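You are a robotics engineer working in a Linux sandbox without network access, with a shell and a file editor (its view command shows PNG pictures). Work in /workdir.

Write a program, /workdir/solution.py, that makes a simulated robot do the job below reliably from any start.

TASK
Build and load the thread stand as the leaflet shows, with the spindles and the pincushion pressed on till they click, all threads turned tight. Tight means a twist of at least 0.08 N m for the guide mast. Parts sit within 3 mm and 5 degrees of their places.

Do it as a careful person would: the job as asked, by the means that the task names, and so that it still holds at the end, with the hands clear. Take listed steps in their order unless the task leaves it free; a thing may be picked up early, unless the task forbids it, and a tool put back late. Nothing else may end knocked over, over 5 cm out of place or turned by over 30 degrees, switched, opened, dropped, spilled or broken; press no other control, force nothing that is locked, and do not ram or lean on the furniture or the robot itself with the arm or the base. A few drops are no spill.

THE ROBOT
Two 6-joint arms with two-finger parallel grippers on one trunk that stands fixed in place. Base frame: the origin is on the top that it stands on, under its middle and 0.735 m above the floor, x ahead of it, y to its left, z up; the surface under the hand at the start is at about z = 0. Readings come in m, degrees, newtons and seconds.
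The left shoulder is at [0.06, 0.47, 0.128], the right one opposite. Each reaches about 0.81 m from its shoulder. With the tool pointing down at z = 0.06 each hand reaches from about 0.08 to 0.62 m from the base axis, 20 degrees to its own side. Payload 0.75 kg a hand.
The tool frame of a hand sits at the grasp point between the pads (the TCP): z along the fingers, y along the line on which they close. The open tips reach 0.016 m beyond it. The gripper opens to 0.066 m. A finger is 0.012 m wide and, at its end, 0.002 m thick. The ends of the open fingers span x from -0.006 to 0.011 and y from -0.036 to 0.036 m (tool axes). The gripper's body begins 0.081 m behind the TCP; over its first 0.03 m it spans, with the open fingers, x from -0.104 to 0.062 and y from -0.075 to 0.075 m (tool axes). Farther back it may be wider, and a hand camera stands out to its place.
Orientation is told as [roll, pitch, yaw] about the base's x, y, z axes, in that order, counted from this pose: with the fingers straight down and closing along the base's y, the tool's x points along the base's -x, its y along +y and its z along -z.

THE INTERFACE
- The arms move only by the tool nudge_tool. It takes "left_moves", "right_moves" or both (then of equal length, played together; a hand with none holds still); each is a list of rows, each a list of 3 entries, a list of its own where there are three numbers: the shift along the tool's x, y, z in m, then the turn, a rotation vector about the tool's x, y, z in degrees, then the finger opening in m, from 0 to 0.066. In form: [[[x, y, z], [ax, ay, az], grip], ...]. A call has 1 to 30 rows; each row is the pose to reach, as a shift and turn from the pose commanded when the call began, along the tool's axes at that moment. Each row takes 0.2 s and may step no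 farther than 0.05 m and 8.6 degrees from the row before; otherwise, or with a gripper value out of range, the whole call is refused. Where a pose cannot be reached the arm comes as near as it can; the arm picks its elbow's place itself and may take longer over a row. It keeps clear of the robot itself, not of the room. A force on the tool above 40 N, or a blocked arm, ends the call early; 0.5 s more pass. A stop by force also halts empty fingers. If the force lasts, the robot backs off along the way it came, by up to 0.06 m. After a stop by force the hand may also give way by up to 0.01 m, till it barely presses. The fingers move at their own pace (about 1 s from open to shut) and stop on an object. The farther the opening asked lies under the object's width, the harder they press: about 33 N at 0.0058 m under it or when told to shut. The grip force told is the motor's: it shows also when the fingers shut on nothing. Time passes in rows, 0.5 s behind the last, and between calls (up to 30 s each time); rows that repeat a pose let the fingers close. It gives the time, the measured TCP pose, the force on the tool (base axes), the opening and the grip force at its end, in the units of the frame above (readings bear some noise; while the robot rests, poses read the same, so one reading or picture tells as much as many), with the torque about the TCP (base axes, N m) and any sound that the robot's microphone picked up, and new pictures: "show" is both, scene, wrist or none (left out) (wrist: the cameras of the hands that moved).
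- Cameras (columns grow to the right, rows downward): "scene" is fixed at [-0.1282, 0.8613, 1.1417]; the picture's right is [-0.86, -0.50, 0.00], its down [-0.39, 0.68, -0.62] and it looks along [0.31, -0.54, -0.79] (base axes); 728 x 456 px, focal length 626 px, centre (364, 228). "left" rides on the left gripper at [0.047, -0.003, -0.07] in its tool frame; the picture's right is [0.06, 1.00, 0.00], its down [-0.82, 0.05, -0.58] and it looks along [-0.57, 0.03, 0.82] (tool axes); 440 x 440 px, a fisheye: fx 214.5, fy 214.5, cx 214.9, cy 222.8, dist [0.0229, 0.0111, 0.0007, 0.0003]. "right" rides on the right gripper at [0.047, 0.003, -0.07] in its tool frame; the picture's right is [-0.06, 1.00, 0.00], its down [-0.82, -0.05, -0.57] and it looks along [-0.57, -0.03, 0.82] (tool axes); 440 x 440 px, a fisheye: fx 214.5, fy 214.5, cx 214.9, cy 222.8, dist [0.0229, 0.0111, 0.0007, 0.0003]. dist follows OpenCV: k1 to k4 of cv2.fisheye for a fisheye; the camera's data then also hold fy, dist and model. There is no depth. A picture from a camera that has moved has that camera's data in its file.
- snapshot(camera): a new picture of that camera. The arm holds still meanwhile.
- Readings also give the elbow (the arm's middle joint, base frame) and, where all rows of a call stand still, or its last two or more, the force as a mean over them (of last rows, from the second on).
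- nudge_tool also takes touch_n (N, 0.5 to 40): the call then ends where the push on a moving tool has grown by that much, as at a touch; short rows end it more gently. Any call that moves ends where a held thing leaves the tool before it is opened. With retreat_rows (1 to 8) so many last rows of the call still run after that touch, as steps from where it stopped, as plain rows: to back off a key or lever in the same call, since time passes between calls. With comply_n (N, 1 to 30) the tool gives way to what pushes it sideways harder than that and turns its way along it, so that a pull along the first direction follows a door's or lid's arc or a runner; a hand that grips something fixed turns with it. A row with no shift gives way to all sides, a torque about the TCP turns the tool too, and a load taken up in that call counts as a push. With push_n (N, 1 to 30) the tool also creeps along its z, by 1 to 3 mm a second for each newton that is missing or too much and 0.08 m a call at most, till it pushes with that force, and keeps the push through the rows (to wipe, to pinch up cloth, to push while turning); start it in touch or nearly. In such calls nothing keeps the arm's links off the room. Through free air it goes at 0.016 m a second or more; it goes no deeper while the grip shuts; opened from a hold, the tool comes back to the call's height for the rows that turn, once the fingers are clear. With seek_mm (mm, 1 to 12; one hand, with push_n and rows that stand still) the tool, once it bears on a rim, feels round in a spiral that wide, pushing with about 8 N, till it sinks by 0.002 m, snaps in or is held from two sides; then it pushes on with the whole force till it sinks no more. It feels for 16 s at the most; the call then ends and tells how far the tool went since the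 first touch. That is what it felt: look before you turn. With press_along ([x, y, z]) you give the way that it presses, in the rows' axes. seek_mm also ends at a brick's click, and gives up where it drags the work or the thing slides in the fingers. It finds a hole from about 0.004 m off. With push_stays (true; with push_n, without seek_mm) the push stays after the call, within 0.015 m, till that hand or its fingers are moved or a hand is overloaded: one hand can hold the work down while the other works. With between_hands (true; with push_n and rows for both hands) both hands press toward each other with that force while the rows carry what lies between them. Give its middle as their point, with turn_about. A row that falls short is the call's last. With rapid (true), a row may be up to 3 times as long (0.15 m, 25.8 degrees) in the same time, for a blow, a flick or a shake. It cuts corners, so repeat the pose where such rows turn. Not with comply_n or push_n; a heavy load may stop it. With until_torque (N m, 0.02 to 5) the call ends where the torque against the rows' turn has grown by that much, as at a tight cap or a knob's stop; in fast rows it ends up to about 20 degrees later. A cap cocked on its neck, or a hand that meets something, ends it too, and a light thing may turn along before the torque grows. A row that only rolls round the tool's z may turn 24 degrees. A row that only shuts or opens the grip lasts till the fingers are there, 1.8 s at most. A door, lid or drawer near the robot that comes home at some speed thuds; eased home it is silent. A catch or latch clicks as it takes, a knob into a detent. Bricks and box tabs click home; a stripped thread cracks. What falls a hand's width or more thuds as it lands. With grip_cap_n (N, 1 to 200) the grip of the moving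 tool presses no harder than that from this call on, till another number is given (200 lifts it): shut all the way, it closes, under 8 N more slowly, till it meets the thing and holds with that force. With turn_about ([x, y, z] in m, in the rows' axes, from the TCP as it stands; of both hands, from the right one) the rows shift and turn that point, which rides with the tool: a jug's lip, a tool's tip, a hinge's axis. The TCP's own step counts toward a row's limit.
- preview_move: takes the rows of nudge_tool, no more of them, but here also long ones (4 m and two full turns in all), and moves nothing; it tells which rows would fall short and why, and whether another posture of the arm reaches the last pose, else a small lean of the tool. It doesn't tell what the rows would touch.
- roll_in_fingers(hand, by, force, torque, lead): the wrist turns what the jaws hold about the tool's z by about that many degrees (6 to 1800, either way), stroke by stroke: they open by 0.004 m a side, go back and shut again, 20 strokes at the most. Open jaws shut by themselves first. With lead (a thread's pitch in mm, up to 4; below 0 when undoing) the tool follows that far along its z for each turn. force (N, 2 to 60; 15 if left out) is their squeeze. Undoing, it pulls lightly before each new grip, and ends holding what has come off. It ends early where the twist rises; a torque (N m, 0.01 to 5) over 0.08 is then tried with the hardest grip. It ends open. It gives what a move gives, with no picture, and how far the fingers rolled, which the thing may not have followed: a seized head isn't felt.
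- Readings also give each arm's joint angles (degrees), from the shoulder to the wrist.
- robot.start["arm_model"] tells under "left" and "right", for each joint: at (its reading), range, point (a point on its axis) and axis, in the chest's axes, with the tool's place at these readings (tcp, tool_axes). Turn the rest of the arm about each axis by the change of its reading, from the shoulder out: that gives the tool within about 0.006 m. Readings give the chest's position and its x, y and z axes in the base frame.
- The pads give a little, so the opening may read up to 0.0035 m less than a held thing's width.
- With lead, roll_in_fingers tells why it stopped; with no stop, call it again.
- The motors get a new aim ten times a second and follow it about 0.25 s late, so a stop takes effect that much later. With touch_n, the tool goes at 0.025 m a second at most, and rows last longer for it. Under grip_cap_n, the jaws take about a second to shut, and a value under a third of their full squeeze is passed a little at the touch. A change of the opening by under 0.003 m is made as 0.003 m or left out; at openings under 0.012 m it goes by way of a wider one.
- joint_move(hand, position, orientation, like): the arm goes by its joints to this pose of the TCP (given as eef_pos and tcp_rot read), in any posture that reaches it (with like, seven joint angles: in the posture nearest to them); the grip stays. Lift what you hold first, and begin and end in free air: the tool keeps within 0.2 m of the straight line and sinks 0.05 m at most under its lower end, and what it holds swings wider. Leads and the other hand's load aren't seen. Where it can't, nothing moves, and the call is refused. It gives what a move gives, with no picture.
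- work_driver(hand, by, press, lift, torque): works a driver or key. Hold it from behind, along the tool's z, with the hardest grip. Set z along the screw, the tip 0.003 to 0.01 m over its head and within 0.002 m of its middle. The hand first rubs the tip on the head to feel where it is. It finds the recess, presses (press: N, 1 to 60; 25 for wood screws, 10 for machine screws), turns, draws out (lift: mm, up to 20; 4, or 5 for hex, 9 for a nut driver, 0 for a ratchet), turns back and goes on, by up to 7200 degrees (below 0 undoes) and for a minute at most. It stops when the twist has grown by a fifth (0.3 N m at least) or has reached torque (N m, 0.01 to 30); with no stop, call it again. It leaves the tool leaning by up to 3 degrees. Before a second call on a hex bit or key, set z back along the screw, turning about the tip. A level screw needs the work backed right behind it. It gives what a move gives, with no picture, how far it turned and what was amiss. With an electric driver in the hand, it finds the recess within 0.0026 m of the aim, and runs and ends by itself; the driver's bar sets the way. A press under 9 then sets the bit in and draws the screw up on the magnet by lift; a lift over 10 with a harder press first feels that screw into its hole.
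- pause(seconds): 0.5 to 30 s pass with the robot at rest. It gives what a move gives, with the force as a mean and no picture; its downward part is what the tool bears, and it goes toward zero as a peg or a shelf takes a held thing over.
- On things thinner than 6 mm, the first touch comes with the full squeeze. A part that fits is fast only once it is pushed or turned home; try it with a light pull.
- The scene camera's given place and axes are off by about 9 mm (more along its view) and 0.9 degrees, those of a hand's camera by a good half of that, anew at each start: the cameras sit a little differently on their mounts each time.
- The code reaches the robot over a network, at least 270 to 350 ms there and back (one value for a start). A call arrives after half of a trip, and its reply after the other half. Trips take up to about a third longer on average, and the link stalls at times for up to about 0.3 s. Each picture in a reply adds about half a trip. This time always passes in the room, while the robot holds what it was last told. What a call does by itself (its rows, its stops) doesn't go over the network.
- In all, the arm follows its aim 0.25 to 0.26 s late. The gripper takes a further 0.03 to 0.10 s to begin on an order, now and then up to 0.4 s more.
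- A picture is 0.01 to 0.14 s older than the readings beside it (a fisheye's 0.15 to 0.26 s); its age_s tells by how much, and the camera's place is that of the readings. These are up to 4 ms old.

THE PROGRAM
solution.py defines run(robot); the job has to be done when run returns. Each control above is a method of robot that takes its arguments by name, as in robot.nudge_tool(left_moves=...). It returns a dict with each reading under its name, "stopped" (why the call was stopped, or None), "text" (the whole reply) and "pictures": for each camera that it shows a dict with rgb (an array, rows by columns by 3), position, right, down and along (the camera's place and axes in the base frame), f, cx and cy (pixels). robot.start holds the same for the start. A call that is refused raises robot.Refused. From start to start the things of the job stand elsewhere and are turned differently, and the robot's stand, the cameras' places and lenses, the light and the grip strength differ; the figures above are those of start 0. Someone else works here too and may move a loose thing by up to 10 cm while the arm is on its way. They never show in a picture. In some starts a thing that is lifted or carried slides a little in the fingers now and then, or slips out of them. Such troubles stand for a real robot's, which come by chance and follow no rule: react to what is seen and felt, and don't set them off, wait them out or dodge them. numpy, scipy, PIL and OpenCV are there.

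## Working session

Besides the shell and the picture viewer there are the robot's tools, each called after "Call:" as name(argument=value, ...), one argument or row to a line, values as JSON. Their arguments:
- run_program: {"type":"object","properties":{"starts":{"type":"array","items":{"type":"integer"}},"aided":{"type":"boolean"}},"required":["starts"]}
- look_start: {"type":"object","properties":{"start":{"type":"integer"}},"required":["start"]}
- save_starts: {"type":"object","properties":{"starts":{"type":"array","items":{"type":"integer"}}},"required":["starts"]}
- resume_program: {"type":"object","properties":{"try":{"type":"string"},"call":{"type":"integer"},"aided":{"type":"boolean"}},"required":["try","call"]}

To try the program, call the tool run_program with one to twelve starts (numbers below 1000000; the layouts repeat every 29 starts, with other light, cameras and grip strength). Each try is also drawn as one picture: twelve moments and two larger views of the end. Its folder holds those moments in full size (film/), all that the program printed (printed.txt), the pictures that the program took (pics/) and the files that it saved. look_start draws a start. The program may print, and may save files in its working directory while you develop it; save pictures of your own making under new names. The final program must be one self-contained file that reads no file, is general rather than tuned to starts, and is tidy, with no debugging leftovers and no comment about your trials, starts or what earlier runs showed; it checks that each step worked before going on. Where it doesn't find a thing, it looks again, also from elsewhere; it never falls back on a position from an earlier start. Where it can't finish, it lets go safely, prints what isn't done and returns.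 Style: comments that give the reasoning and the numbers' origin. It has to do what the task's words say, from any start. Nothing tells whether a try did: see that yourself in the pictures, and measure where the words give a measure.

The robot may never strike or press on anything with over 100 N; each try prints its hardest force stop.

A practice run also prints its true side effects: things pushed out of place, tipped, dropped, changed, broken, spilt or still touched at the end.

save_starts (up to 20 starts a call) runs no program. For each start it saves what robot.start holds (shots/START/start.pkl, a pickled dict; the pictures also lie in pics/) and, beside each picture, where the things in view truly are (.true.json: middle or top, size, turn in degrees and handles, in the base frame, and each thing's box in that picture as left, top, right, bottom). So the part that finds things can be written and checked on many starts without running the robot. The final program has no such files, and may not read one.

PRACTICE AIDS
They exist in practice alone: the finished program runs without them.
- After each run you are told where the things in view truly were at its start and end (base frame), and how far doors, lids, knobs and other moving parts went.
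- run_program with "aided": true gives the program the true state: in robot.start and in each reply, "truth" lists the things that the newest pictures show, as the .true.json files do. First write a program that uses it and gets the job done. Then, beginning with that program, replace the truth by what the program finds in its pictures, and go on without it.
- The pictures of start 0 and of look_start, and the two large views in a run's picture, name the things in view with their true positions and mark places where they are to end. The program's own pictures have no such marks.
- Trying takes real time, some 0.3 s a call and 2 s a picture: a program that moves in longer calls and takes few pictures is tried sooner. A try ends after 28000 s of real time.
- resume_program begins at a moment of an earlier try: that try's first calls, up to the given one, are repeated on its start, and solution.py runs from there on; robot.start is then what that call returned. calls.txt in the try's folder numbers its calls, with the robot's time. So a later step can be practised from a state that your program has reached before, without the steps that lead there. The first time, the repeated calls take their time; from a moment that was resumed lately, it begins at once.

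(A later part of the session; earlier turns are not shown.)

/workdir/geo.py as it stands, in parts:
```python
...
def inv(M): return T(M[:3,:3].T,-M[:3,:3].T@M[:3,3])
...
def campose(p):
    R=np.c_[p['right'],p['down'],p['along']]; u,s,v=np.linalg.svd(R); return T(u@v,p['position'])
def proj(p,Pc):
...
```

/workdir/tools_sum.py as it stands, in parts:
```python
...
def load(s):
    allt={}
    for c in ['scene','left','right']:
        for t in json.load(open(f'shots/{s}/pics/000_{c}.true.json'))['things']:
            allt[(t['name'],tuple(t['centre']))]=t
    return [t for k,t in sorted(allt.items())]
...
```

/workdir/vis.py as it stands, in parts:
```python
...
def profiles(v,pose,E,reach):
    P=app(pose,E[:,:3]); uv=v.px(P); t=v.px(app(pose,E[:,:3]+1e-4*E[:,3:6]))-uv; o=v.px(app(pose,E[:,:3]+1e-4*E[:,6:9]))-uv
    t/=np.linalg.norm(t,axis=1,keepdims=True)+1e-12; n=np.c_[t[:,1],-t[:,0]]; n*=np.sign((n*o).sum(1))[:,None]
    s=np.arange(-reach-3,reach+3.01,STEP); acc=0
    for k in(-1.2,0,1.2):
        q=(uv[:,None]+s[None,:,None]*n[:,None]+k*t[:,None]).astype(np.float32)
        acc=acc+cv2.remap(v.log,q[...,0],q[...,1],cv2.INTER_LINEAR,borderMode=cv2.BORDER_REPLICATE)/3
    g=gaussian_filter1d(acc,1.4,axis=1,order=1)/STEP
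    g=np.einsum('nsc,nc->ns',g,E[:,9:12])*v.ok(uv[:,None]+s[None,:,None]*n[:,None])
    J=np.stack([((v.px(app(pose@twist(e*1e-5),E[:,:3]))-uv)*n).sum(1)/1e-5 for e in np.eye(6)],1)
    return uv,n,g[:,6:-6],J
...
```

```bash
cd /workdir; df -h . | tail -1
mkdir -p src; cat > src/p1_geometry.py <<'E'
import itertools
from collections import namedtuple

import cv2
import numpy as np
from scipy.ndimage import gaussian_filter1d, maximum_filter1d
from scipy.spatial.transform import Rotation

cv2.setNumThreads(1)

# ----------------------------------------------------------------------------
# Rigid motions. A pose is a 4 x 4 matrix; lengths are in m, angles in radians.
# ----------------------------------------------------------------------------
MM = 1e-3
DEG = np.pi / 180
EX, EY, UP = np.eye(3)


class Trouble(Exception):
    """A step did not work; the text says what was seen or felt."""


def unit(v):
    return np.asarray(v, float) / (np.linalg.norm(v, axis=-1, keepdims=True) + 1e-12)


def norm(v):
    return float(np.linalg.norm(v))


def wrap(angle):
    return (angle + np.pi) % (2 * np.pi) - np.pi


def turn(vector):
    """The rotation matrix of a rotation vector."""
    return cv2.Rodrigues(np.array(vector, float).reshape(3, 1))[0]


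def turn_vector(rotation):
    return Rotation.from_matrix(rotation).as_rotvec()


def turn_onto(a, b):
    """The shortest rotation that takes direction a to direction b."""
    axis = np.cross(a, b)
    if norm(axis) < 1e-9:
        axis = 1e-12 * np.cross(a, EX if abs(a[0]) < 0.9 else EY)
    return turn(axis / norm(axis) * np.arctan2(norm(axis), np.dot(a, b)))


def angle_between(a, b):
    return float(np.arccos(np.clip(unit(a) @ unit(b), -1, 1)))


def pose(position=(0, 0, 0), rotation=np.eye(3)):
    matrix = np.eye(4)
    matrix[:3, :3], matrix[:3, 3] = rotation, position
    return matrix


def flat_pose(x, y, yaw, z=0.0):
    return pose((x, y, z), turn(yaw * UP))


def yaw_of(matrix):
    return float(np.arctan2(matrix[1, 0], matrix[0, 0]))


def inverse(matrix):
    return pose(-matrix[:3, :3].T @ matrix[:3, 3], matrix[:3, :3].T)


def apply(matrix, points):
    return np.asarray(points) @ matrix[:3, :3].T + matrix[:3, 3]


def shifted(matrix, shift):
    return pose(shift) @ matrix


def from_twist(twist):
    return pose(twist[:3], turn(twist[3:]))


def to_twist(matrix):
    return np.r_[matrix[:3, 3], turn_vector(matrix[:3, :3])]


def between(a, b, step=0.02, step_angle=6 * DEG):
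    """Poses along the straight way from a (left out) to b."""
    twist = to_twist(inverse(a) @ b)
    count = int(np.ceil(max(norm(twist[:3]) / step, norm(twist[3:]) / step_angle, 1e-6)))
    return [a @ from_twist(twist * (i + 1) / count) for i in range(count)]


TOOL_DOWN = np.diag([-1.0, 1.0, -1.0])  # the tool's axes at roll, pitch, yaw = 0


def tool_axes(yaw, lean=0.0):
    """Fingers down, the camera looking toward yaw; lean > 0 swings the tips that way."""
    return turn(yaw * UP) @ turn(-lean * EY) @ TOOL_DOWN


# ----------------------------------------------------------------------------
# The arm's kinematics; the link lengths are those of robot.start["arm_model"].
# ----------------------------------------------------------------------------
UPPER_ARM = np.array([0.06, 0.0, 0.30])  # shoulder to elbow, with the shoulder at 0
FOREARM = 0.30
HAND_LENGTH = 0.20  # wrist to TCP
SHOULDER = {"left": np.array([0.06, 0.47, 0.128]), "right": np.array([0.06, -0.47, 0.128])}
SIDE = {"left": 1, "right": -1}


def about_y(angle):
    c, s = np.cos(angle), np.sin(angle)
    return np.array([[c, 0, s], [0, 1, 0], [-s, 0, c]])


def about_z(angle):
    c, s = np.cos(angle), np.sin(angle)
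    return np.array([[c, -s, 0], [s, c, 0], [0, 0, 1]])


def forward(hand, q, stretch=(0.0, 0.0)):
    """The tool's pose at six joint angles; stretch lengthens the two long links."""
    sense = -SIDE[hand]
    axes = about_z(sense * q[0]) @ about_y(q[1])
    point = SHOULDER[hand] + axes @ (UPPER_ARM + stretch[0] * UP)
    axes = axes @ about_y(q[2])
    point = point + axes[:, 2] * (FOREARM + stretch[1])
    axes = axes @ about_z(sense * q[3]) @ about_y(q[4]) @ about_z(sense * q[5])
    return pose(point + HAND_LENGTH * axes[:, 2], axes)


def joints_for(hand, tool):
    """The elbow-up joint angles for a tool pose; a pose out of reach gives the stretched arm."""
    sense, upper = -SIDE[hand], norm(UPPER_ARM)
    bend = np.arctan2(UPPER_ARM[0], UPPER_ARM[2])
    wrist = tool[:3, 3] - HAND_LENGTH * tool[:3, 2] - SHOULDER[hand]
    span = np.clip(norm(wrist), 0.05, upper + FOREARM - 1e-6)
    swing = np.arctan2(wrist[1], wrist[0])
    elbow = np.arccos((span**2 - upper**2 - FOREARM**2) / (2 * upper * FOREARM)) + bend
    shoulder = (np.arctan2(np.hypot(*wrist[:2]), wrist[2]) - bend
                - np.arccos((span**2 + upper**2 - FOREARM**2) / (2 * upper * span)))
    rest = (about_z(swing) @ about_y(shoulder + elbow)).T @ tool[:3, :3]
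    return np.array([sense * swing, shoulder, elbow, sense * np.arctan2(rest[1, 2], rest[0, 2]),
                     np.arccos(np.clip(rest[2, 2], -1, 1)),
                     sense * np.arctan2(rest[2, 1], -rest[2, 0])])


E
cat > src/p2_edges.py <<'E'
# ----------------------------------------------------------------------------
# Pictures, and fitting the outlines of known shapes to their edges.
#
# An outline is an array with a row for each edge point, in the shape's frame:
# the point, the edge's direction, the outward direction, a weight for red, green
# and blue (the weighted colour rises outward), and 1 where it may also fall.
# ----------------------------------------------------------------------------
DARKER = (0.33, 0.33, 0.33, 0)
BRIGHTER = (-0.33, -0.33, -0.33, 0)
ANY_SHADE = (0.33, 0.33, 0.33, 1)
PROFILE_STEP = 0.5  # px between the samples across an edge
EDGE_FLOOR = 0.02  # relative change per px that grain and soft shadows stay under
# Straight edges fit best with the lens's centre this many px off the given one.
CENTRE_OFFSET = np.array([-0.2, -0.9])


class View:
    """A hand camera's picture, with the readings that belong to it."""

    def __init__(self, hand, picture, width, nominal_mount):
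        self.hand, self.width, self.rgb = hand, width, picture["rgb"]
        self.focal = np.array([picture["f"], picture["fy"]])
        self.centre = np.array([picture["cx"], picture["cy"]]) + CENTRE_OFFSET
        self.dist = np.array(picture["dist"])
        self.read = camera_of(picture) @ inverse(nominal_mount)
        self.joints = joints_for(hand, self.read)
        self.tool = self.camera = None  # true poses, set by the calibration
        self.free = np.ones(self.rgb.shape[:2], np.uint8)
        self.white = np.ones(3)

    def _radius_factor(self, angle):
        return 1 + angle**2 * np.polyval(self.dist[::-1], angle**2)

    def project(self, points):
        """Pixels of points in the camera's frame (OpenCV's fisheye model)."""
        points = np.asarray(points, float)
        aside = np.hypot(points[..., 0], points[..., 1]) + 1e-12
        angle = np.arctan2(aside, points[..., 2])
        scale = angle * self._radius_factor(angle) / aside
        return points[..., :2] * scale[..., None] * self.focal + self.centre

    def pixels(self, points):
        return self.project(apply(inverse(self.camera), points))

    def ray(self, pixel):
        flat = (np.asarray(pixel, float) - self.centre) / self.focal
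        angle = radius = norm(flat) + 1e-9
        for _ in range(8):
            angle = radius / self._radius_factor(angle)
        return self.camera[:3, :3] @ np.r_[flat / radius * np.sin(angle), np.cos(angle)]

    def at_height(self, pixel, z):
        ray = self.ray(pixel)
        return self.camera[:3, 3] + ray * (z - self.camera[2, 3]) / min(ray[2], -1e-3)

    def shows(self, pixels):
        """Which pixels lie in the picture and are not covered."""
        index = np.round(pixels).astype(int)
        limit = np.array(self.free.shape[::-1]) - 3
        inside = ((index >= 3) & (index < limit)).all(-1)
        index = np.clip(index, 0, limit)
        return inside & (self.free[index[..., 1], index[..., 0]] > 0)

    def colours(self, pixels):
        grid = np.atleast_2d(pixels).astype(np.float32)
        grid = grid if grid.ndim == 3 else grid[None]
        found = cv2.remap(self.rgb.astype(np.float32), grid[..., 0], grid[..., 1],
                          cv2.INTER_LINEAR, borderMode=cv2.BORDER_REPLICATE)
        return found.reshape(np.shape(pixels)[:-1] + (3,))

    def uncover(self):
        """Everything inside the fisheye's image circle (67 degrees) counts as seen."""
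        self.free[:] = 0
        cv2.circle(self.free, tuple(np.int32(self.centre)), int(1.17 * self.focal[0]), 1, -1)

    def cover_fingers(self):
        for side in (1, -1):
            corners = FINGER_SHADOW * [1, side, 1] + [0, side * self.width / 2, 0]
            rim = np.vstack([np.linspace(a, b, 10) for a, b in zip(corners, np.roll(corners, -1, 0))])
            cv2.fillPoly(self.free, [np.int32(np.round(self.pixels(apply(self.tool, rim))))], 0)

    def cover(self, points):
        """Leave out the part of the picture that the hull of these points takes up."""
        local = apply(inverse(self.camera), points)
        local = local[local[:, 2] > 0]
        if len(local) > 2:
            cv2.fillConvexPoly(self.free, cv2.convexHull(np.int32(np.round(self.project(local)))), 0)


def camera_of(picture):
    u, _, v = np.linalg.svd(np.c_[picture["right"], picture["down"], picture["along"]])
    return pose(picture["position"], u @ v)


def line_edge(a, b, outward, look, count):
    a, b = np.array(a, float), np.array(b, float)
    points = a + (b - a) * ((np.arange(count) + 0.5) / count)[:, None]
    return np.hstack([points, np.tile(np.r_[unit(b - a), outward, look], (count, 1))])


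def ring_edge(centre, radius, look, count):
    angle = np.arange(count) * 2 * np.pi / count
    outward = np.c_[np.cos(angle), np.sin(angle), 0 * angle]
    return np.hstack([centre + radius * outward, np.cross(UP, outward), outward,
                      np.tile(look, (count, 1))])


def slab_edges(eye, half, bottom, top, look, spacing):
    """A slab's silhouette: the lower edge of a side that faces the eye, else the upper one."""
    edges = []
    for axis, sign in itertools.product((0, 1), (1, -1)):
        outward, along = sign * np.eye(3)[axis], half[1 - axis] * np.eye(3)[1 - axis]
        middle = half[axis] * outward + UP * (bottom if sign * eye[axis] > half[axis] else top)
        edges.append(line_edge(middle - along, middle + along, outward, look,
                               max(3, int(2 * half[1 - axis] / spacing))))
    return np.vstack(edges)


def edge_profiles(view, in_camera, outline, reach):
    """For the outline's visible points: how strongly the picture shows such an edge at each
    offset up to reach px, and how that offset changes with a twist of the shape."""
    edges = outline(inverse(in_camera)[:3, 3])
    edges = edges[view.shows(view.project(apply(in_camera, edges[:, :3])))]
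    if not len(edges):
        return np.zeros((0, int(2 * reach / PROFILE_STEP) + 1)), np.zeros((0, 6))
    points, tiny = edges[:, :3], 1e-5
    pixel = view.project(apply(in_camera, points))
    slope = np.stack([view.project(apply(in_camera, points + tiny * e)) - pixel
                      for e in np.eye(3)], -1) / tiny
    along = unit(np.einsum("nij,nj->ni", slope, edges[:, 3:6]))
    normal = along[:, ::-1] * [1, -1]
    normal *= np.sign(np.einsum("ni,nij,nj->n", normal, slope, edges[:, 6:9]))[:, None]
    by_shift = np.einsum("ni,nij->nj", normal, slope)
    margin = 4
    offsets = np.arange(-reach - margin, reach + margin + 0.01, PROFILE_STEP)
    grid = pixel[:, None] + offsets[:, None] * normal[:, None]
    samples = view.colours(np.vstack([grid + k * along[:, None] for k in (-1.2, 0, 1.2)]))
    samples = samples.reshape(3, len(points), -1, 3).mean(0)
    # Dividing by the local level makes an edge in shadow count as much as one in the light.
    change = (gaussian_filter1d(samples, 1.4, axis=1, order=1) / PROFILE_STEP
              / (gaussian_filter1d(samples, 8, axis=1) + 12))
    strength = np.einsum("nsc,nc->ns", change, edges[:, 9:12])
    strength = np.where(edges[:, 12:13] > 0, abs(strength), strength) * view.shows(grid)
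    cut = int(margin / PROFILE_STEP)
    return strength[:, cut:-cut], np.hstack([by_shift, np.cross(points, by_shift)])


def nearest_edges(strength, reach):
    """The offset and strength of each profile's best peak, nearer ones preferred."""
    offsets = np.arange(-reach, reach + 0.01, PROFILE_STEP)
    peak = (strength[:, 1:-1] > strength[:, :-2]) & (strength[:, 1:-1] >= strength[:, 2:])
    merit = peak * np.maximum(strength[:, 1:-1], 0) * np.exp(-(offsets[1:-1] / reach) ** 2)
    rows, best = np.arange(len(strength)), merit.argmax(1) + 1
    a, b, c = (strength[rows, best + k] for k in (-1, 0, 1))
    found = merit.max(1) > 0
    fine = np.where(found, (a - c) / np.minimum(2 * (a - 2 * b + c), -1e-9), 0)
    return offsets[best] + PROFILE_STEP * fine, b * found


Fit = namedtuple("Fit", "z weight found seen")


def fit_outlines(pairs, place, size, search=True):
    """Find the unknowns z (a priori standard normal) for which the outlines lie on the edges.

    pairs are (view, outline); place(z) gives each shape's pose in its view's camera frame.
    Gives z, its inverse covariance, and for each pair how many points were found and seen.
    """
    def linearise(z):
        poses, tiny = place(z), 1e-3
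        back = [inverse(p) for p in poses]
        steps = np.array([[b @ p for b, p in zip(back, place(z + tiny * e))] for e in np.eye(size)])
        twists = np.concatenate([steps[..., :3, 3], steps[..., [2, 0, 1], [1, 2, 0]]], -1)
        return twists.transpose(1, 2, 0) / tiny

    def measure(z, reach):
        parts = [edge_profiles(view, p, outline, reach) for (view, outline), p in zip(pairs, place(z))]
        owner = np.concatenate([np.full(len(s), i) for i, (s, _) in enumerate(parts)]).astype(int)
        return (np.vstack([s for s, _ in parts]),
                np.vstack([j @ t for (_, j), t in zip(parts, twists)]), owner)

    z = np.zeros(size)
    twists = linearise(z)
    for spread in (1.0, 0.3) if search else ():
        _, jacobian, _ = measure(z, 1)
        if len(jacobian) < 6:
            break
        doubt = spread * np.percentile(np.linalg.norm(jacobian, axis=1), 80)
        if doubt < 1.2:
            break
        reach = int(np.clip(2.5 * doubt, 4, 45))
        strength, jacobian, _ = measure(z, reach)
        z = z + search_edges(strength, jacobian, reach, z, spread)
        twists = linearise(z) if spread == 1.0 else twists
    for reach in (4, 3, 2):
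        strength, jacobian, owner = measure(z, reach)
        offset, height = nearest_edges(strength, reach)
        trust, step = np.clip(height / EDGE_FLOOR - 1, 0, 2) / 2, np.zeros(size)
        for scale in (0.6 * reach, 0.4 * reach, 0.8):
            # Neighbouring points err alike, so each counts as if it were 0.7 px uncertain.
            weight = trust / (1 + ((offset - jacobian @ step) / scale) ** 2) ** 2 / 0.7**2
            normal = jacobian.T @ (jacobian * weight[:, None]) + np.eye(size)
            step = np.linalg.solve(normal, jacobian.T @ (weight * offset) - z)
        z = z + step
    good = (trust > 0) & (abs(offset - jacobian @ step) < 1.0)
    return Fit(z, normal, np.bincount(owner, good, len(pairs)), np.bincount(owner, None, len(pairs)))


def search_edges(strength, jacobian, reach, z, spread):
    """The step of z that puts the most points on an edge, by ever narrower random trials."""
    rng = np.random.default_rng(0)
    _, gain, ways = np.linalg.svd(jacobian, full_matrices=False)
    ways = ways[: max(1, int((gain > 0.5 * np.sqrt(len(jacobian))).sum()))]
    moves, rows = jacobian @ ways.T, np.arange(len(jacobian))
    merit = np.tanh(np.maximum(strength, 0) / (3 * EDGE_FLOOR))
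    mean, factor = np.zeros(len(ways)), spread * np.eye(len(ways))
    for _ in range(7):
        blur = max(1.0, 0.3 * np.median(np.linalg.norm(moves @ factor, axis=1)) / PROFILE_STEP)
        soft = gaussian_filter1d(maximum_filter1d(merit, int(blur) | 1, axis=1), 0.6 * blur, axis=1)
        soft[:, [0, -1]] = 0
        trials = mean + rng.standard_normal((800, len(ways))) @ factor.T
        index = np.clip(((trials @ moves.T + reach) / PROFILE_STEP + 0.5).astype(int), 0, soft.shape[1] - 1)
        score = 60 * soft[rows, index].mean(1) - 0.5 * ((trials @ ways + z) ** 2).sum(1)
        best = trials[np.argsort(-score)[:30]]
        mean = best.mean(0)
        factor = np.linalg.cholesky(1.4 * np.atleast_2d(np.cov(best.T)) + 1e-8 * np.eye(len(ways)))
    return mean @ ways


E
cat > src/p3_calibration.py <<'E'
# ----------------------------------------------------------------------------
# Calibration: one Kalman filter for both arms' errors, the cameras' mounts, the
# mat and the stand's base plate. Every picture that shows them improves it.
# ----------------------------------------------------------------------------
# The mat and the plate, measured in rectified pictures. The plate's x runs along it
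# toward the pincushion's peg, its y from the bobbin pins toward the masts' studs.
MAT_HALF = np.array([0.429, 0.169])
MAT_TOP = 0.009
PLATE_HALF = np.array([0.130, 0.065])
PLATE_TOP = 0.0135
HOLES = [np.array([x, 0.0, PLATE_TOP]) for x in (-0.068, 0.0, 0.068)]
HOLE_RADIUS = 0.0038
PINS = [np.array([x, -0.047, PLATE_TOP]) for x in (-0.068, 0.0, 0.068)]
STUDS = [np.array([x, 0.048, PLATE_TOP]) for x in (-0.110, 0.110)]
PEG = np.array([0.110, -0.043, PLATE_TOP])

# A finger's edges as its camera sees them (tool frame, y from the pad's face), triangulated
# from pictures at several openings; and a loose rim round all that the finger covers.
FINGER_EDGES = [((8.27, 2.27, 15), (15.27, 18.0, -20), (0, 1, 1), 14),
                ((8, 0.12, 15.84), (0, 0.12, 15.84), (0, -1, 0), 5),
                ((-2.1, 0.25, 14), (-21.6, 5.58, -40), (0, -1, 0), 16)]
FINGER_SHADOW = MM * np.array([[9.5, -1, 17], [-3, -1, 17], [-37, 8.5, -80], [-37, 120, -80],
                               [30, 120, -50], [26, 40, -38], [17, 19, -19], [9.5, 3, 17]])


def finger_outline(width):
    edges = [line_edge((MM * np.array(a) + width / 2 * EY) * [1, side, 1],
                       (MM * np.array(b) + width / 2 * EY) * [1, side, 1],
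                       np.array(outward) * [1, side, 1], DARKER, count)
             for a, b, outward, count in FINGER_EDGES for side in (1, -1)]
    return lambda eye: np.vstack(edges)


def mat_outline(eye):
    return slab_edges(eye, MAT_HALF, -MAT_TOP, 0, DARKER, 0.015)


def plate_outline(eye):
    # The plate is blue-grey, so it stands out from the mat most in the red channel.
    return np.vstack([slab_edges(eye, PLATE_HALF, 0, PLATE_TOP, (1, 0, 0, 0), 0.005)]
                     + [ring_edge(hole, HOLE_RADIUS, DARKER, 8) for hole in HOLES])


class Calibration:
    # For each arm: six joint offsets, the shoulder's place, two link lengths, the camera's
    # mount. The spreads follow the task's figures (2 to 6 degrees at the tool; a camera some
    # 5 mm and 0.5 degrees off, more along its view).
    ARM_SPREAD = np.r_[DEG * np.array([1.3, 0.8, 0.8, 2.5, 2.0, 2.5]), [1.2 * MM] * 5,
                       MM * np.array([4, 4, 9]), [0.35 * DEG] * 3]
    ARM = {"left": slice(0, 17), "right": slice(17, 34)}
    FLAT = {"mat": slice(34, 37), "plate": slice(37, 40)}  # x, y, yaw
    # What no model explains of one reading: the encoders' steps and the gears' play.
    JITTER = np.r_[[0.5 * MM] * 3, [0.12 * DEG] * 3]

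    def __init__(self, start):
        self.state = np.zeros(40)
        self.covariance = np.diag(np.r_[self.ARM_SPREAD, self.ARM_SPREAD, [1e-6] * 6] ** 2)
        self.mount = {hand: inverse(tool_reading(start, hand)) @ camera_of(start["pictures"][hand])
                      for hand in SIDE}
        self.known = set()

    def tool(self, hand, joints, state=None):
        """Where the tool truly is when the joints read so."""
        errors = (self.state if state is None else state)[self.ARM[hand]]
        return shifted(forward(hand, joints + errors[:6], errors[9:11]), errors[6:9])

    def joints(self, hand, tool):
        """What the joints read when the tool truly is there."""
        errors = self.state[self.ARM[hand]]
        aim = shifted(tool, -errors[6:9])
        joints = joints_for(hand, aim)
        stretch = forward(hand, joints, errors[9:11])[:3, 3] - forward(hand, joints)[:3, 3]
        return joints_for(hand, shifted(aim, -stretch)) - errors[:6]

    def camera_in_tool(self, hand, state=None):
        errors = (self.state if state is None else state)[self.ARM[hand]]
        return self.mount[hand] @ from_twist(errors[11:])

    def frame(self, name, state=None):
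        return flat_pose(*(self.state if state is None else state)[self.FLAT[name]], MAT_TOP)

    def locate(self, view):
        """Give a view the poses that the readings and the calibration so far tell."""
        view.tool = self.tool(view.hand, view.joints)
        view.camera = view.tool @ self.camera_in_tool(view.hand)
        view.uncover()
        view.cover_fingers()

    def doubt(self, name, shift, angle, guess=None):
        """Admit that the mat or the plate may have moved so far, or start from a new guess."""
        part = self.FLAT[name]
        if guess is not None:
            self.state[part] = guess
            self.covariance[part, :] = self.covariance[:, part] = 0
            self.known.add(name)
        self.covariance[part, part] += np.diag([shift, shift, angle]) ** 2

    def _absorb(self, fit, factor):
        size = len(self.state)
        self.state = self.state + factor @ fit.z[:size]
        self.covariance = factor @ np.linalg.inv(fit.weight)[:size, :size] @ factor.T

    def learn_mount(self, views):
        """Place a camera on its hand by where it sees the fingers."""
        factor = np.linalg.cholesky(self.covariance)
        for view in views:
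            view.uncover()
        fit = fit_outlines(
            [(view, finger_outline(view.width)) for view in views],
            lambda z: [inverse(self.camera_in_tool(views[0].hand, self.state + factor @ z))] * len(views),
            len(self.state))
        good = fit.found.sum() > 0.75 * fit.seen.sum()
        if good:
            self._absorb(fit, factor)
        for view in views:
            self.locate(view)
        return good

    def learn(self, view, names=("mat", "plate")):
        """Refine the filter and the view's pose by the mat and the plate in it.
        Gives, by name, how many of their edge points were found and how many were in view."""
        names = [name for name in names if name in self.known]
        factor, size = np.linalg.cholesky(self.covariance), len(self.state)

        def tool_at(z):
            tool = self.tool(view.hand, view.joints, self.state + factor @ z[:size])
            return tool @ from_twist(self.JITTER * z[size:])

        def place(z):
            state = self.state + factor @ z[:size]
            world = inverse(tool_at(z) @ self.camera_in_tool(view.hand, state))
            return [world @ self.frame(name, state) for name in names]

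        outlines = {"mat": mat_outline, "plate": plate_outline}
        fit = fit_outlines([(view, outlines[name]) for name in names], place, size + 6)
        if fit.found.sum() > max(20, 0.45 * fit.seen.sum()) and norm(fit.z) < 7:
            view.tool = tool_at(fit.z)
            self._absorb(fit, factor)
            view.camera = view.tool @ self.camera_in_tool(view.hand)
            return dict(zip(names, zip(fit.found, fit.seen)))
        return {name: (0, seen) for name, seen in zip(names, fit.seen)}


def tool_reading(reply, hand):
    rotation = Rotation.from_euler("xyz", reply[hand + "_tcp_rot"], degrees=True).as_matrix()
    return pose(reply[hand + "_eef_pos"], rotation @ TOOL_DOWN)


E
cat > dev.py <<'E'
"""development helpers: load the parts, draw fits"""
import glob,sys,pickle,time,os
os.environ['OMP_NUM_THREADS']='1'; os.environ['OPENBLAS_NUM_THREADS']='1'
for _f in sorted(glob.glob('/workdir/src/p*.py')): exec(compile(open(_f).read(),_f,'exec'),globals())
np.set_printoptions(precision=2,suppress=True,linewidth=200)
def overlay(view,items,k=2,crop=None,mask=False,gamma=.75):
    """items: (pose in world, outline)"""
    im=cv2.resize(view.rgb,None,fx=k,fy=k,interpolation=cv2.INTER_CUBIC); im=np.uint8(255*(im/255)**gamma)
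    if mask: m=cv2.resize(view.free,None,fx=k,fy=k,interpolation=cv2.INTER_NEAREST)==0; im[m,2]=np.minimum(im[m,2],215)+40
    for M,outline in items:
        C=inverse(view.camera)@M; E=outline(inverse(C)[:3,3]); uv=view.project(apply(C,E[:,:3])); ok=view.shows(uv)
        if not ok.any(): continue
        st,_=edge_profiles(view,C,outline,2); d,h=nearest_edges(st,2)
        for q,g in zip(uv[ok],(h>EDGE_FLOOR)&(abs(d)<1)):
            cv2.circle(im,tuple(np.int32((q+.5)*k*16-8)),14,(0,255,0) if g else (255,0,0),-1,cv2.LINE_AA,4)
    if crop is not None: x,y,w=[int(c*k) for c in crop]; im=cv2.getRectSubPix(im,(2*w,2*w),(x,y))
    return im
def sheet(ims,cols,out='/workdir/v/m.png'):
    h=max(i.shape[0] for i in ims); w=max(i.shape[1] for i in ims)
    ims=[cv2.copyMakeBorder(np.ascontiguousarray(i),0,h-i.shape[0],0,w-i.shape[1],0) for i in ims]
    while len(ims)%cols: ims.append(np.zeros_like(ims[0]))
    cv2.imwrite(out,np.vstack([np.hstack(ims[i:i+cols]) for i in range(0,len(ims),cols)])[:,:,::-1])
E
cat > t9.py <<'E'
from dev import *
bases={3:(.38,.05,-90),21:(.38,.05,-90),0:(.399,-.003,-179),12:(.379,-.02,-177)}
ims=[]
for s,b in bases.items():
    st,L=pickle.load(open(f'runs/005_start{s}/log.pkl','rb')); cal=Calibration(st); t=time.time()
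    V=[View(h,r['pictures'][h],r[h+'_width'],cal.mount[h]) for h,c,r in L if r['pictures']]
    print(cal.learn_mount(V[22:25]),cal.learn_mount(V[48:51]),time.time()-t)
    cal.doubt('mat',.01,.02,(.385,.045,-np.pi/2)); cal.doubt('plate',.01,.03,(b[0]+.008,b[1]-.005,b[2]*DEG+.02))
    E=[]
    for v in V[:22]+V[26:48]:
        cal.locate(v); p=inverse(cal.frame('plate'))@v.tool; r=cal.learn(v); e=to_twist(inverse(p)@inverse(cal.frame('plate'))@v.tool)
        E.append(np.r_[e[:3]/MM,e[3:]/DEG,r['plate'][0]/max(1,r['plate'][1]),r['mat'][0]/max(1,r['mat'][1])])
    E=np.array(E); print(E[:4]); print(np.sqrt((E[np.r_[5:22,27:44],:6]**2).mean(0)),E[:,6:].mean(0),(E[:,6:].sum(1)==0).sum(),time.time()-t,cal.state[34:]*[1e3,1e3,57.3,1e3,1e3,57.3]); print(cal.state[6:11]/MM,cal.state[23:28]/MM)
    ims+=[overlay(v,[(cal.frame('mat'),mat_outline),(cal.frame('plate'),plate_outline)],1,mask=True) for v in(V[0],V[24],V[30])]
sheet(ims,4)
E
python3 t9.py
```

```text
/dev/vda        252G  2.2G   79G   3% /
True True 0.1453416347503662
[[-8.64  5.89  2.83 -3.93  1.42  2.76  0.99  0.9 ]
 [ 2.41  0.67 -1.25  0.26 -0.4  -0.13  1.    0.93]
 [ 0.07  0.14 -0.48  0.12  0.09 -0.11  0.95  0.92]
 [ 0.27 -0.5   0.63  0.03 -0.06 -0.01  1.    0.9 ]]
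[0.32 0.42 0.42 0.06 0.09 0.06] [0.94 0.87] 0 1.3307926654815674 [384.26  51.97 -89.7  384.69  52.11 -89.71]
[ 0.13 -1.4   0.93  0.34  0.93] [-0.07  1.2  -1.65 -0.16  0.63]
True True 0.12773442268371582
[[ 2.82 -7.66  1.33  0.38  1.57 -2.01  0.99  0.86]
 [-2.41  0.07  0.02  0.03  0.04 -0.34  0.93  0.96]
 [ 0.25 -0.56  0.3   0.12  0.22 -0.17  0.89  0.91]
 [ 0.19 -1.47  0.45  0.22  0.12 -0.    1.    0.9 ]]
[0.47 0.41 0.32 0.06 0.09 0.04] [0.94 0.89] 0 1.193289041519165 [377.42  47.18 -90.56 377.98  47.03 -90.6 ]
[-0.02  0.93 -0.41  0.39 -0.62] [ 0.27 -0.99 -1.3  -0.33  0.08]
True True 0.13511061668395996
[[ -5.36 -13.84   0.18   0.99  -1.5    2.91   1.     0.68]
 [ -0.13  -0.11   0.07  -0.31  -0.22  -0.04   0.87   0.86]
 [  0.95   0.12  -0.42   0.13   0.05  -0.01   1.     0.88]
 [  0.34  -0.34  -0.31  -0.22  -0.03   0.01   0.81   0.75]]
[0.47 0.39 0.51 0.06 0.07 0.07] [0.9  0.86] 1 1.1835496425628662 [ 381.06   48.27  -90.23  400.24   -4.76 -179.49]
[-0.18  0.11 -1.44  0.06  0.59] [ 0.33 -0.2  -0.17 -0.28  0.09]
True True 0.14603519439697266
[[-9.6  -4.77  2.18  0.25  1.08 -2.93  0.93  0.95]
 [-0.62  0.26 -1.15  0.19  0.06  0.15  1.    0.68]
 [-0.31  0.28  0.06  0.09  0.01  0.06  0.88  0.84]
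 [ 0.42  1.22  1.46 -0.11  0.06 -0.08  1.    0.92]]
[0.47 0.46 0.46 0.05 0.06 0.05] [0.88 0.88] 0 1.2452044486999512 [ 379.56   49.59  -89.97  378.82  -20.78 -177.16]
[ 0.13  1.27 -1.77  0.92  0.88] [ 0.06 -1.39 -0.05 -0.11  0.28]
```

View /workdir/v/m.png

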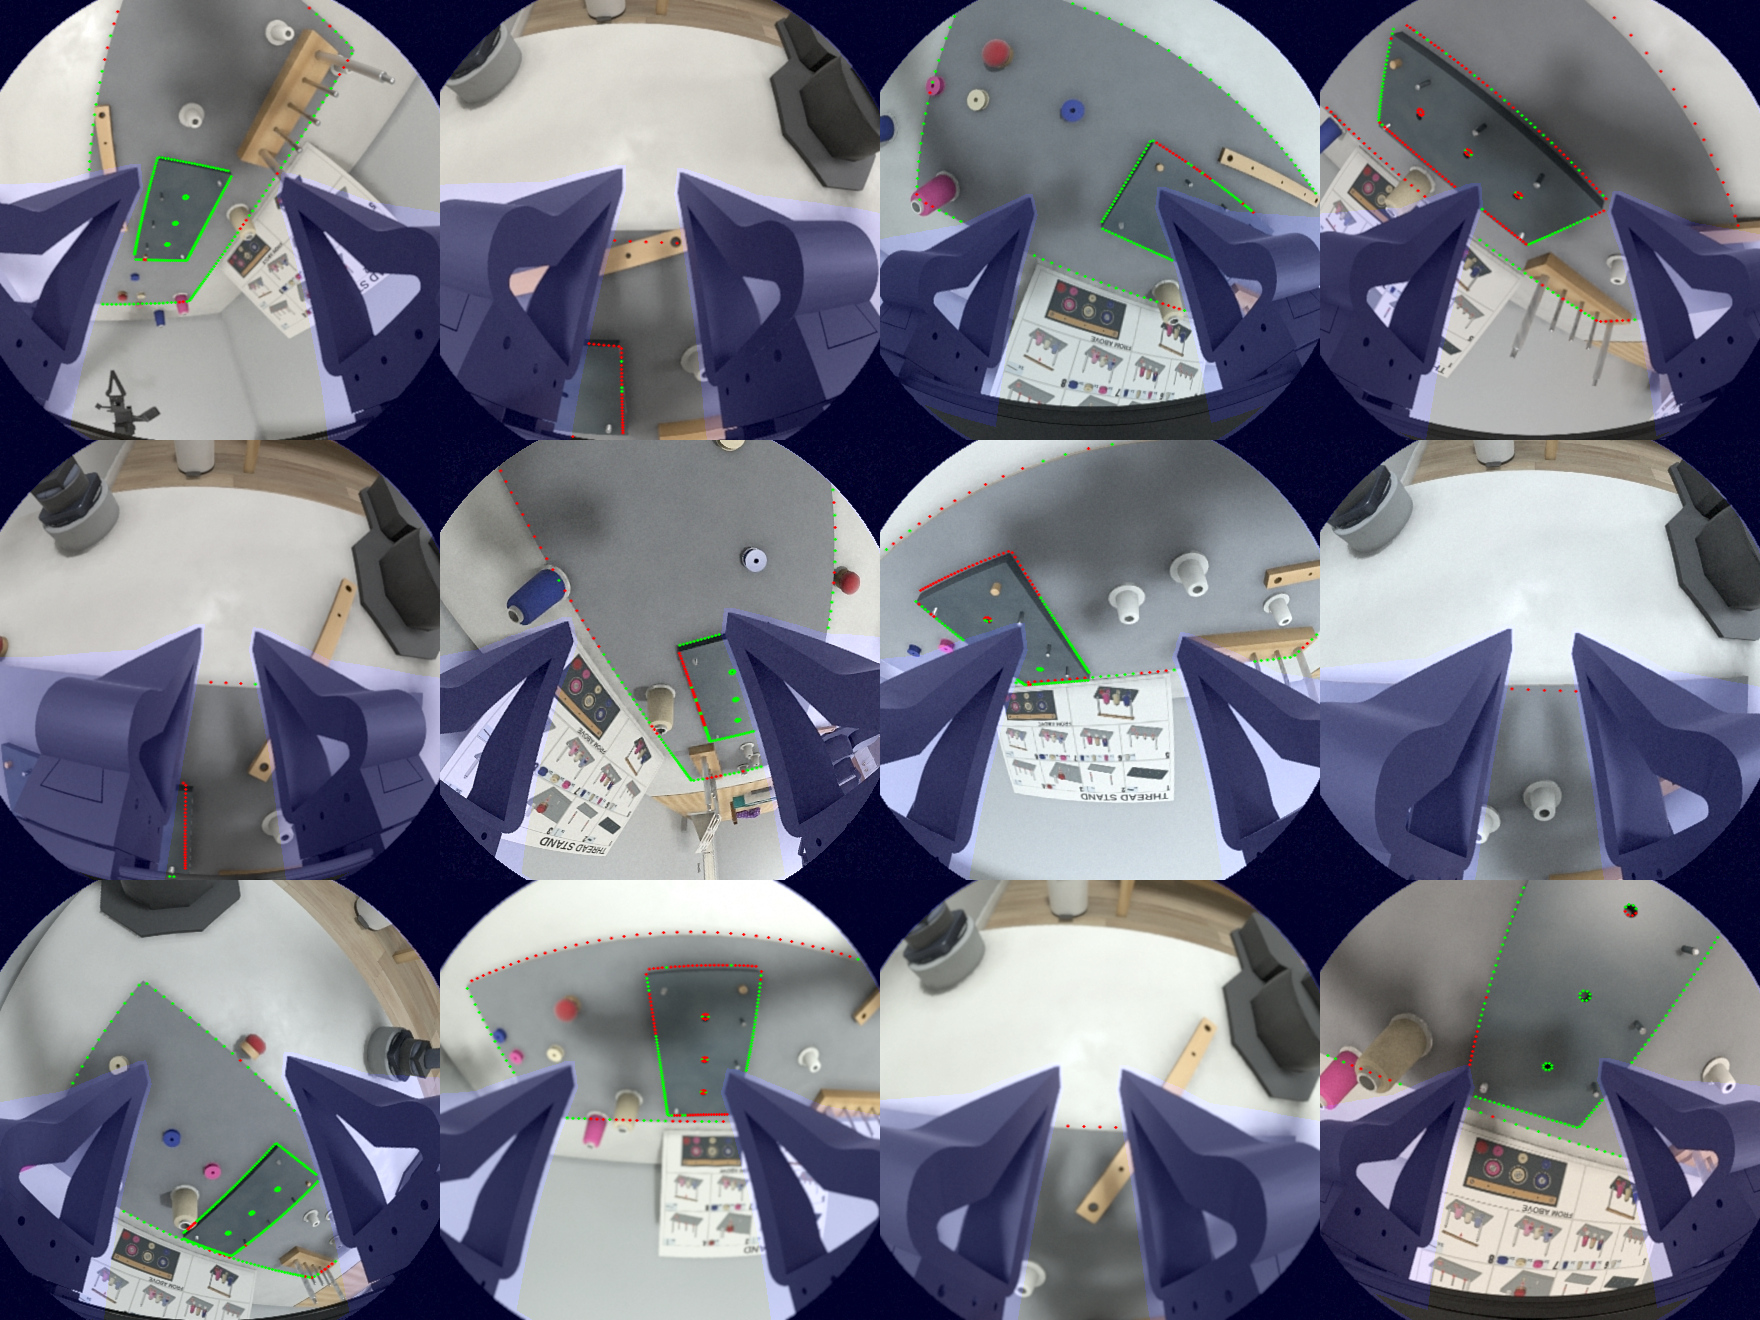

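```bash
cd /workdir && ls -la . src runs && wc -l src/*.py dev.py
```

```text
.:
total 451120
drwxr-xr-x  9 agent agent      4096 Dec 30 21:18 .
drwxr-xr-x 22 root  root       4096 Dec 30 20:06 ..
-rw-r--r--  1 agent agent 461378971 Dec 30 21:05 V.pkl
drwxr-xr-x  2 agent agent      4096 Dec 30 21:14 __pycache__
-rw-r--r--  1 agent agent    452194 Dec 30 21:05 cal.pkl
-rw-r--r--  1 agent agent      1549 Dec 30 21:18 dev.py
-rw-r--r--  1 agent agent      2924 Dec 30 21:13 geo.py
-rw-r--r--  1 agent agent       831 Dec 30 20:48 mont.py
drwxr-xr-x  2 agent agent      4096 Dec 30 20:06 pics
drwxr-xr-x  9 agent agent      4096 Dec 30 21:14 runs
drwxr-xr-x 42 agent agent      4096 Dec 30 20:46 shots
-rw-r--r--  1 agent agent      1624 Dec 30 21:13 solution.py
drwxr-xr-x  2 agent agent      4096 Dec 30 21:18 src
drwxr-xr-x  3 agent agent      4096 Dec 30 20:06 start0
-rw-r--r--  1 agent agent       762 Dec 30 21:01 t1.py
-rw-r--r--  1 agent agent      1408 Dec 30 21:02 t2.py
-rw-r--r--  1 agent agent      3415 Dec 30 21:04 t3.py
-rw-r--r--  1 agent agent      1808 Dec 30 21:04 t4.py
-rw-r--r--  1 agent agent      1897 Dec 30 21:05 t5.py
-rw-r--r--  1 agent agent      2120 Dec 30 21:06 t6.py
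-rw-r--r--  1 agent agent      1731 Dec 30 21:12 t7.py
-rw-r--r--  1 agent agent      2100 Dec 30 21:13 t8.py
-rw-r--r--  1 agent agent      1170 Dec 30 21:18 t9.py
-rw-r--r--  1 agent agent      1160 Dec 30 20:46 tools_sum.py
drwxr-xr-x  2 agent agent      4096 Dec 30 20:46 v
-rw-r--r--  1 agent agent      5205 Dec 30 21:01 vis.py

runs:
total 36
drwxr-xr-x 9 agent agent 4096 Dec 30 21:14 .
drwxr-xr-x 9 agent agent 4096 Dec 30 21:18 ..
drwxr-xr-x 3 agent agent 4096 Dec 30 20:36 002_start1
drwxr-xr-x 4 agent agent 4096 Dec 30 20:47 004_start10
drwxr-xr-x 4 agent agent 4096 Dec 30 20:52 005_start0
drwxr-xr-x 4 agent agent 4096 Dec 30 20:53 005_start12
drwxr-xr-x 4 agent agent 4096 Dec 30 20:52 005_start21
drwxr-xr-x 4 agent agent 4096 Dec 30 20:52 005_start3
drwxr-xr-x 4 agent agent 4096 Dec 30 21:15 006_start3

src:
total 36
drwxr-xr-x 2 agent agent  4096 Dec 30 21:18 .
drwxr-xr-x 9 agent agent  4096 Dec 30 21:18 ..
-rw-r--r-- 1 agent agent  4868 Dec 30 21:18 p1_geometry.py
-rw-r--r-- 1 agent agent 11570 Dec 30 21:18 p2_edges.py
-rw-r--r-- 1 agent agent  7182 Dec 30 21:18 p3_calibration.py
  151 src/p1_geometry.py
  229 src/p2_edges.py
  148 src/p3_calibration.py
   22 dev.py
  550 total
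```

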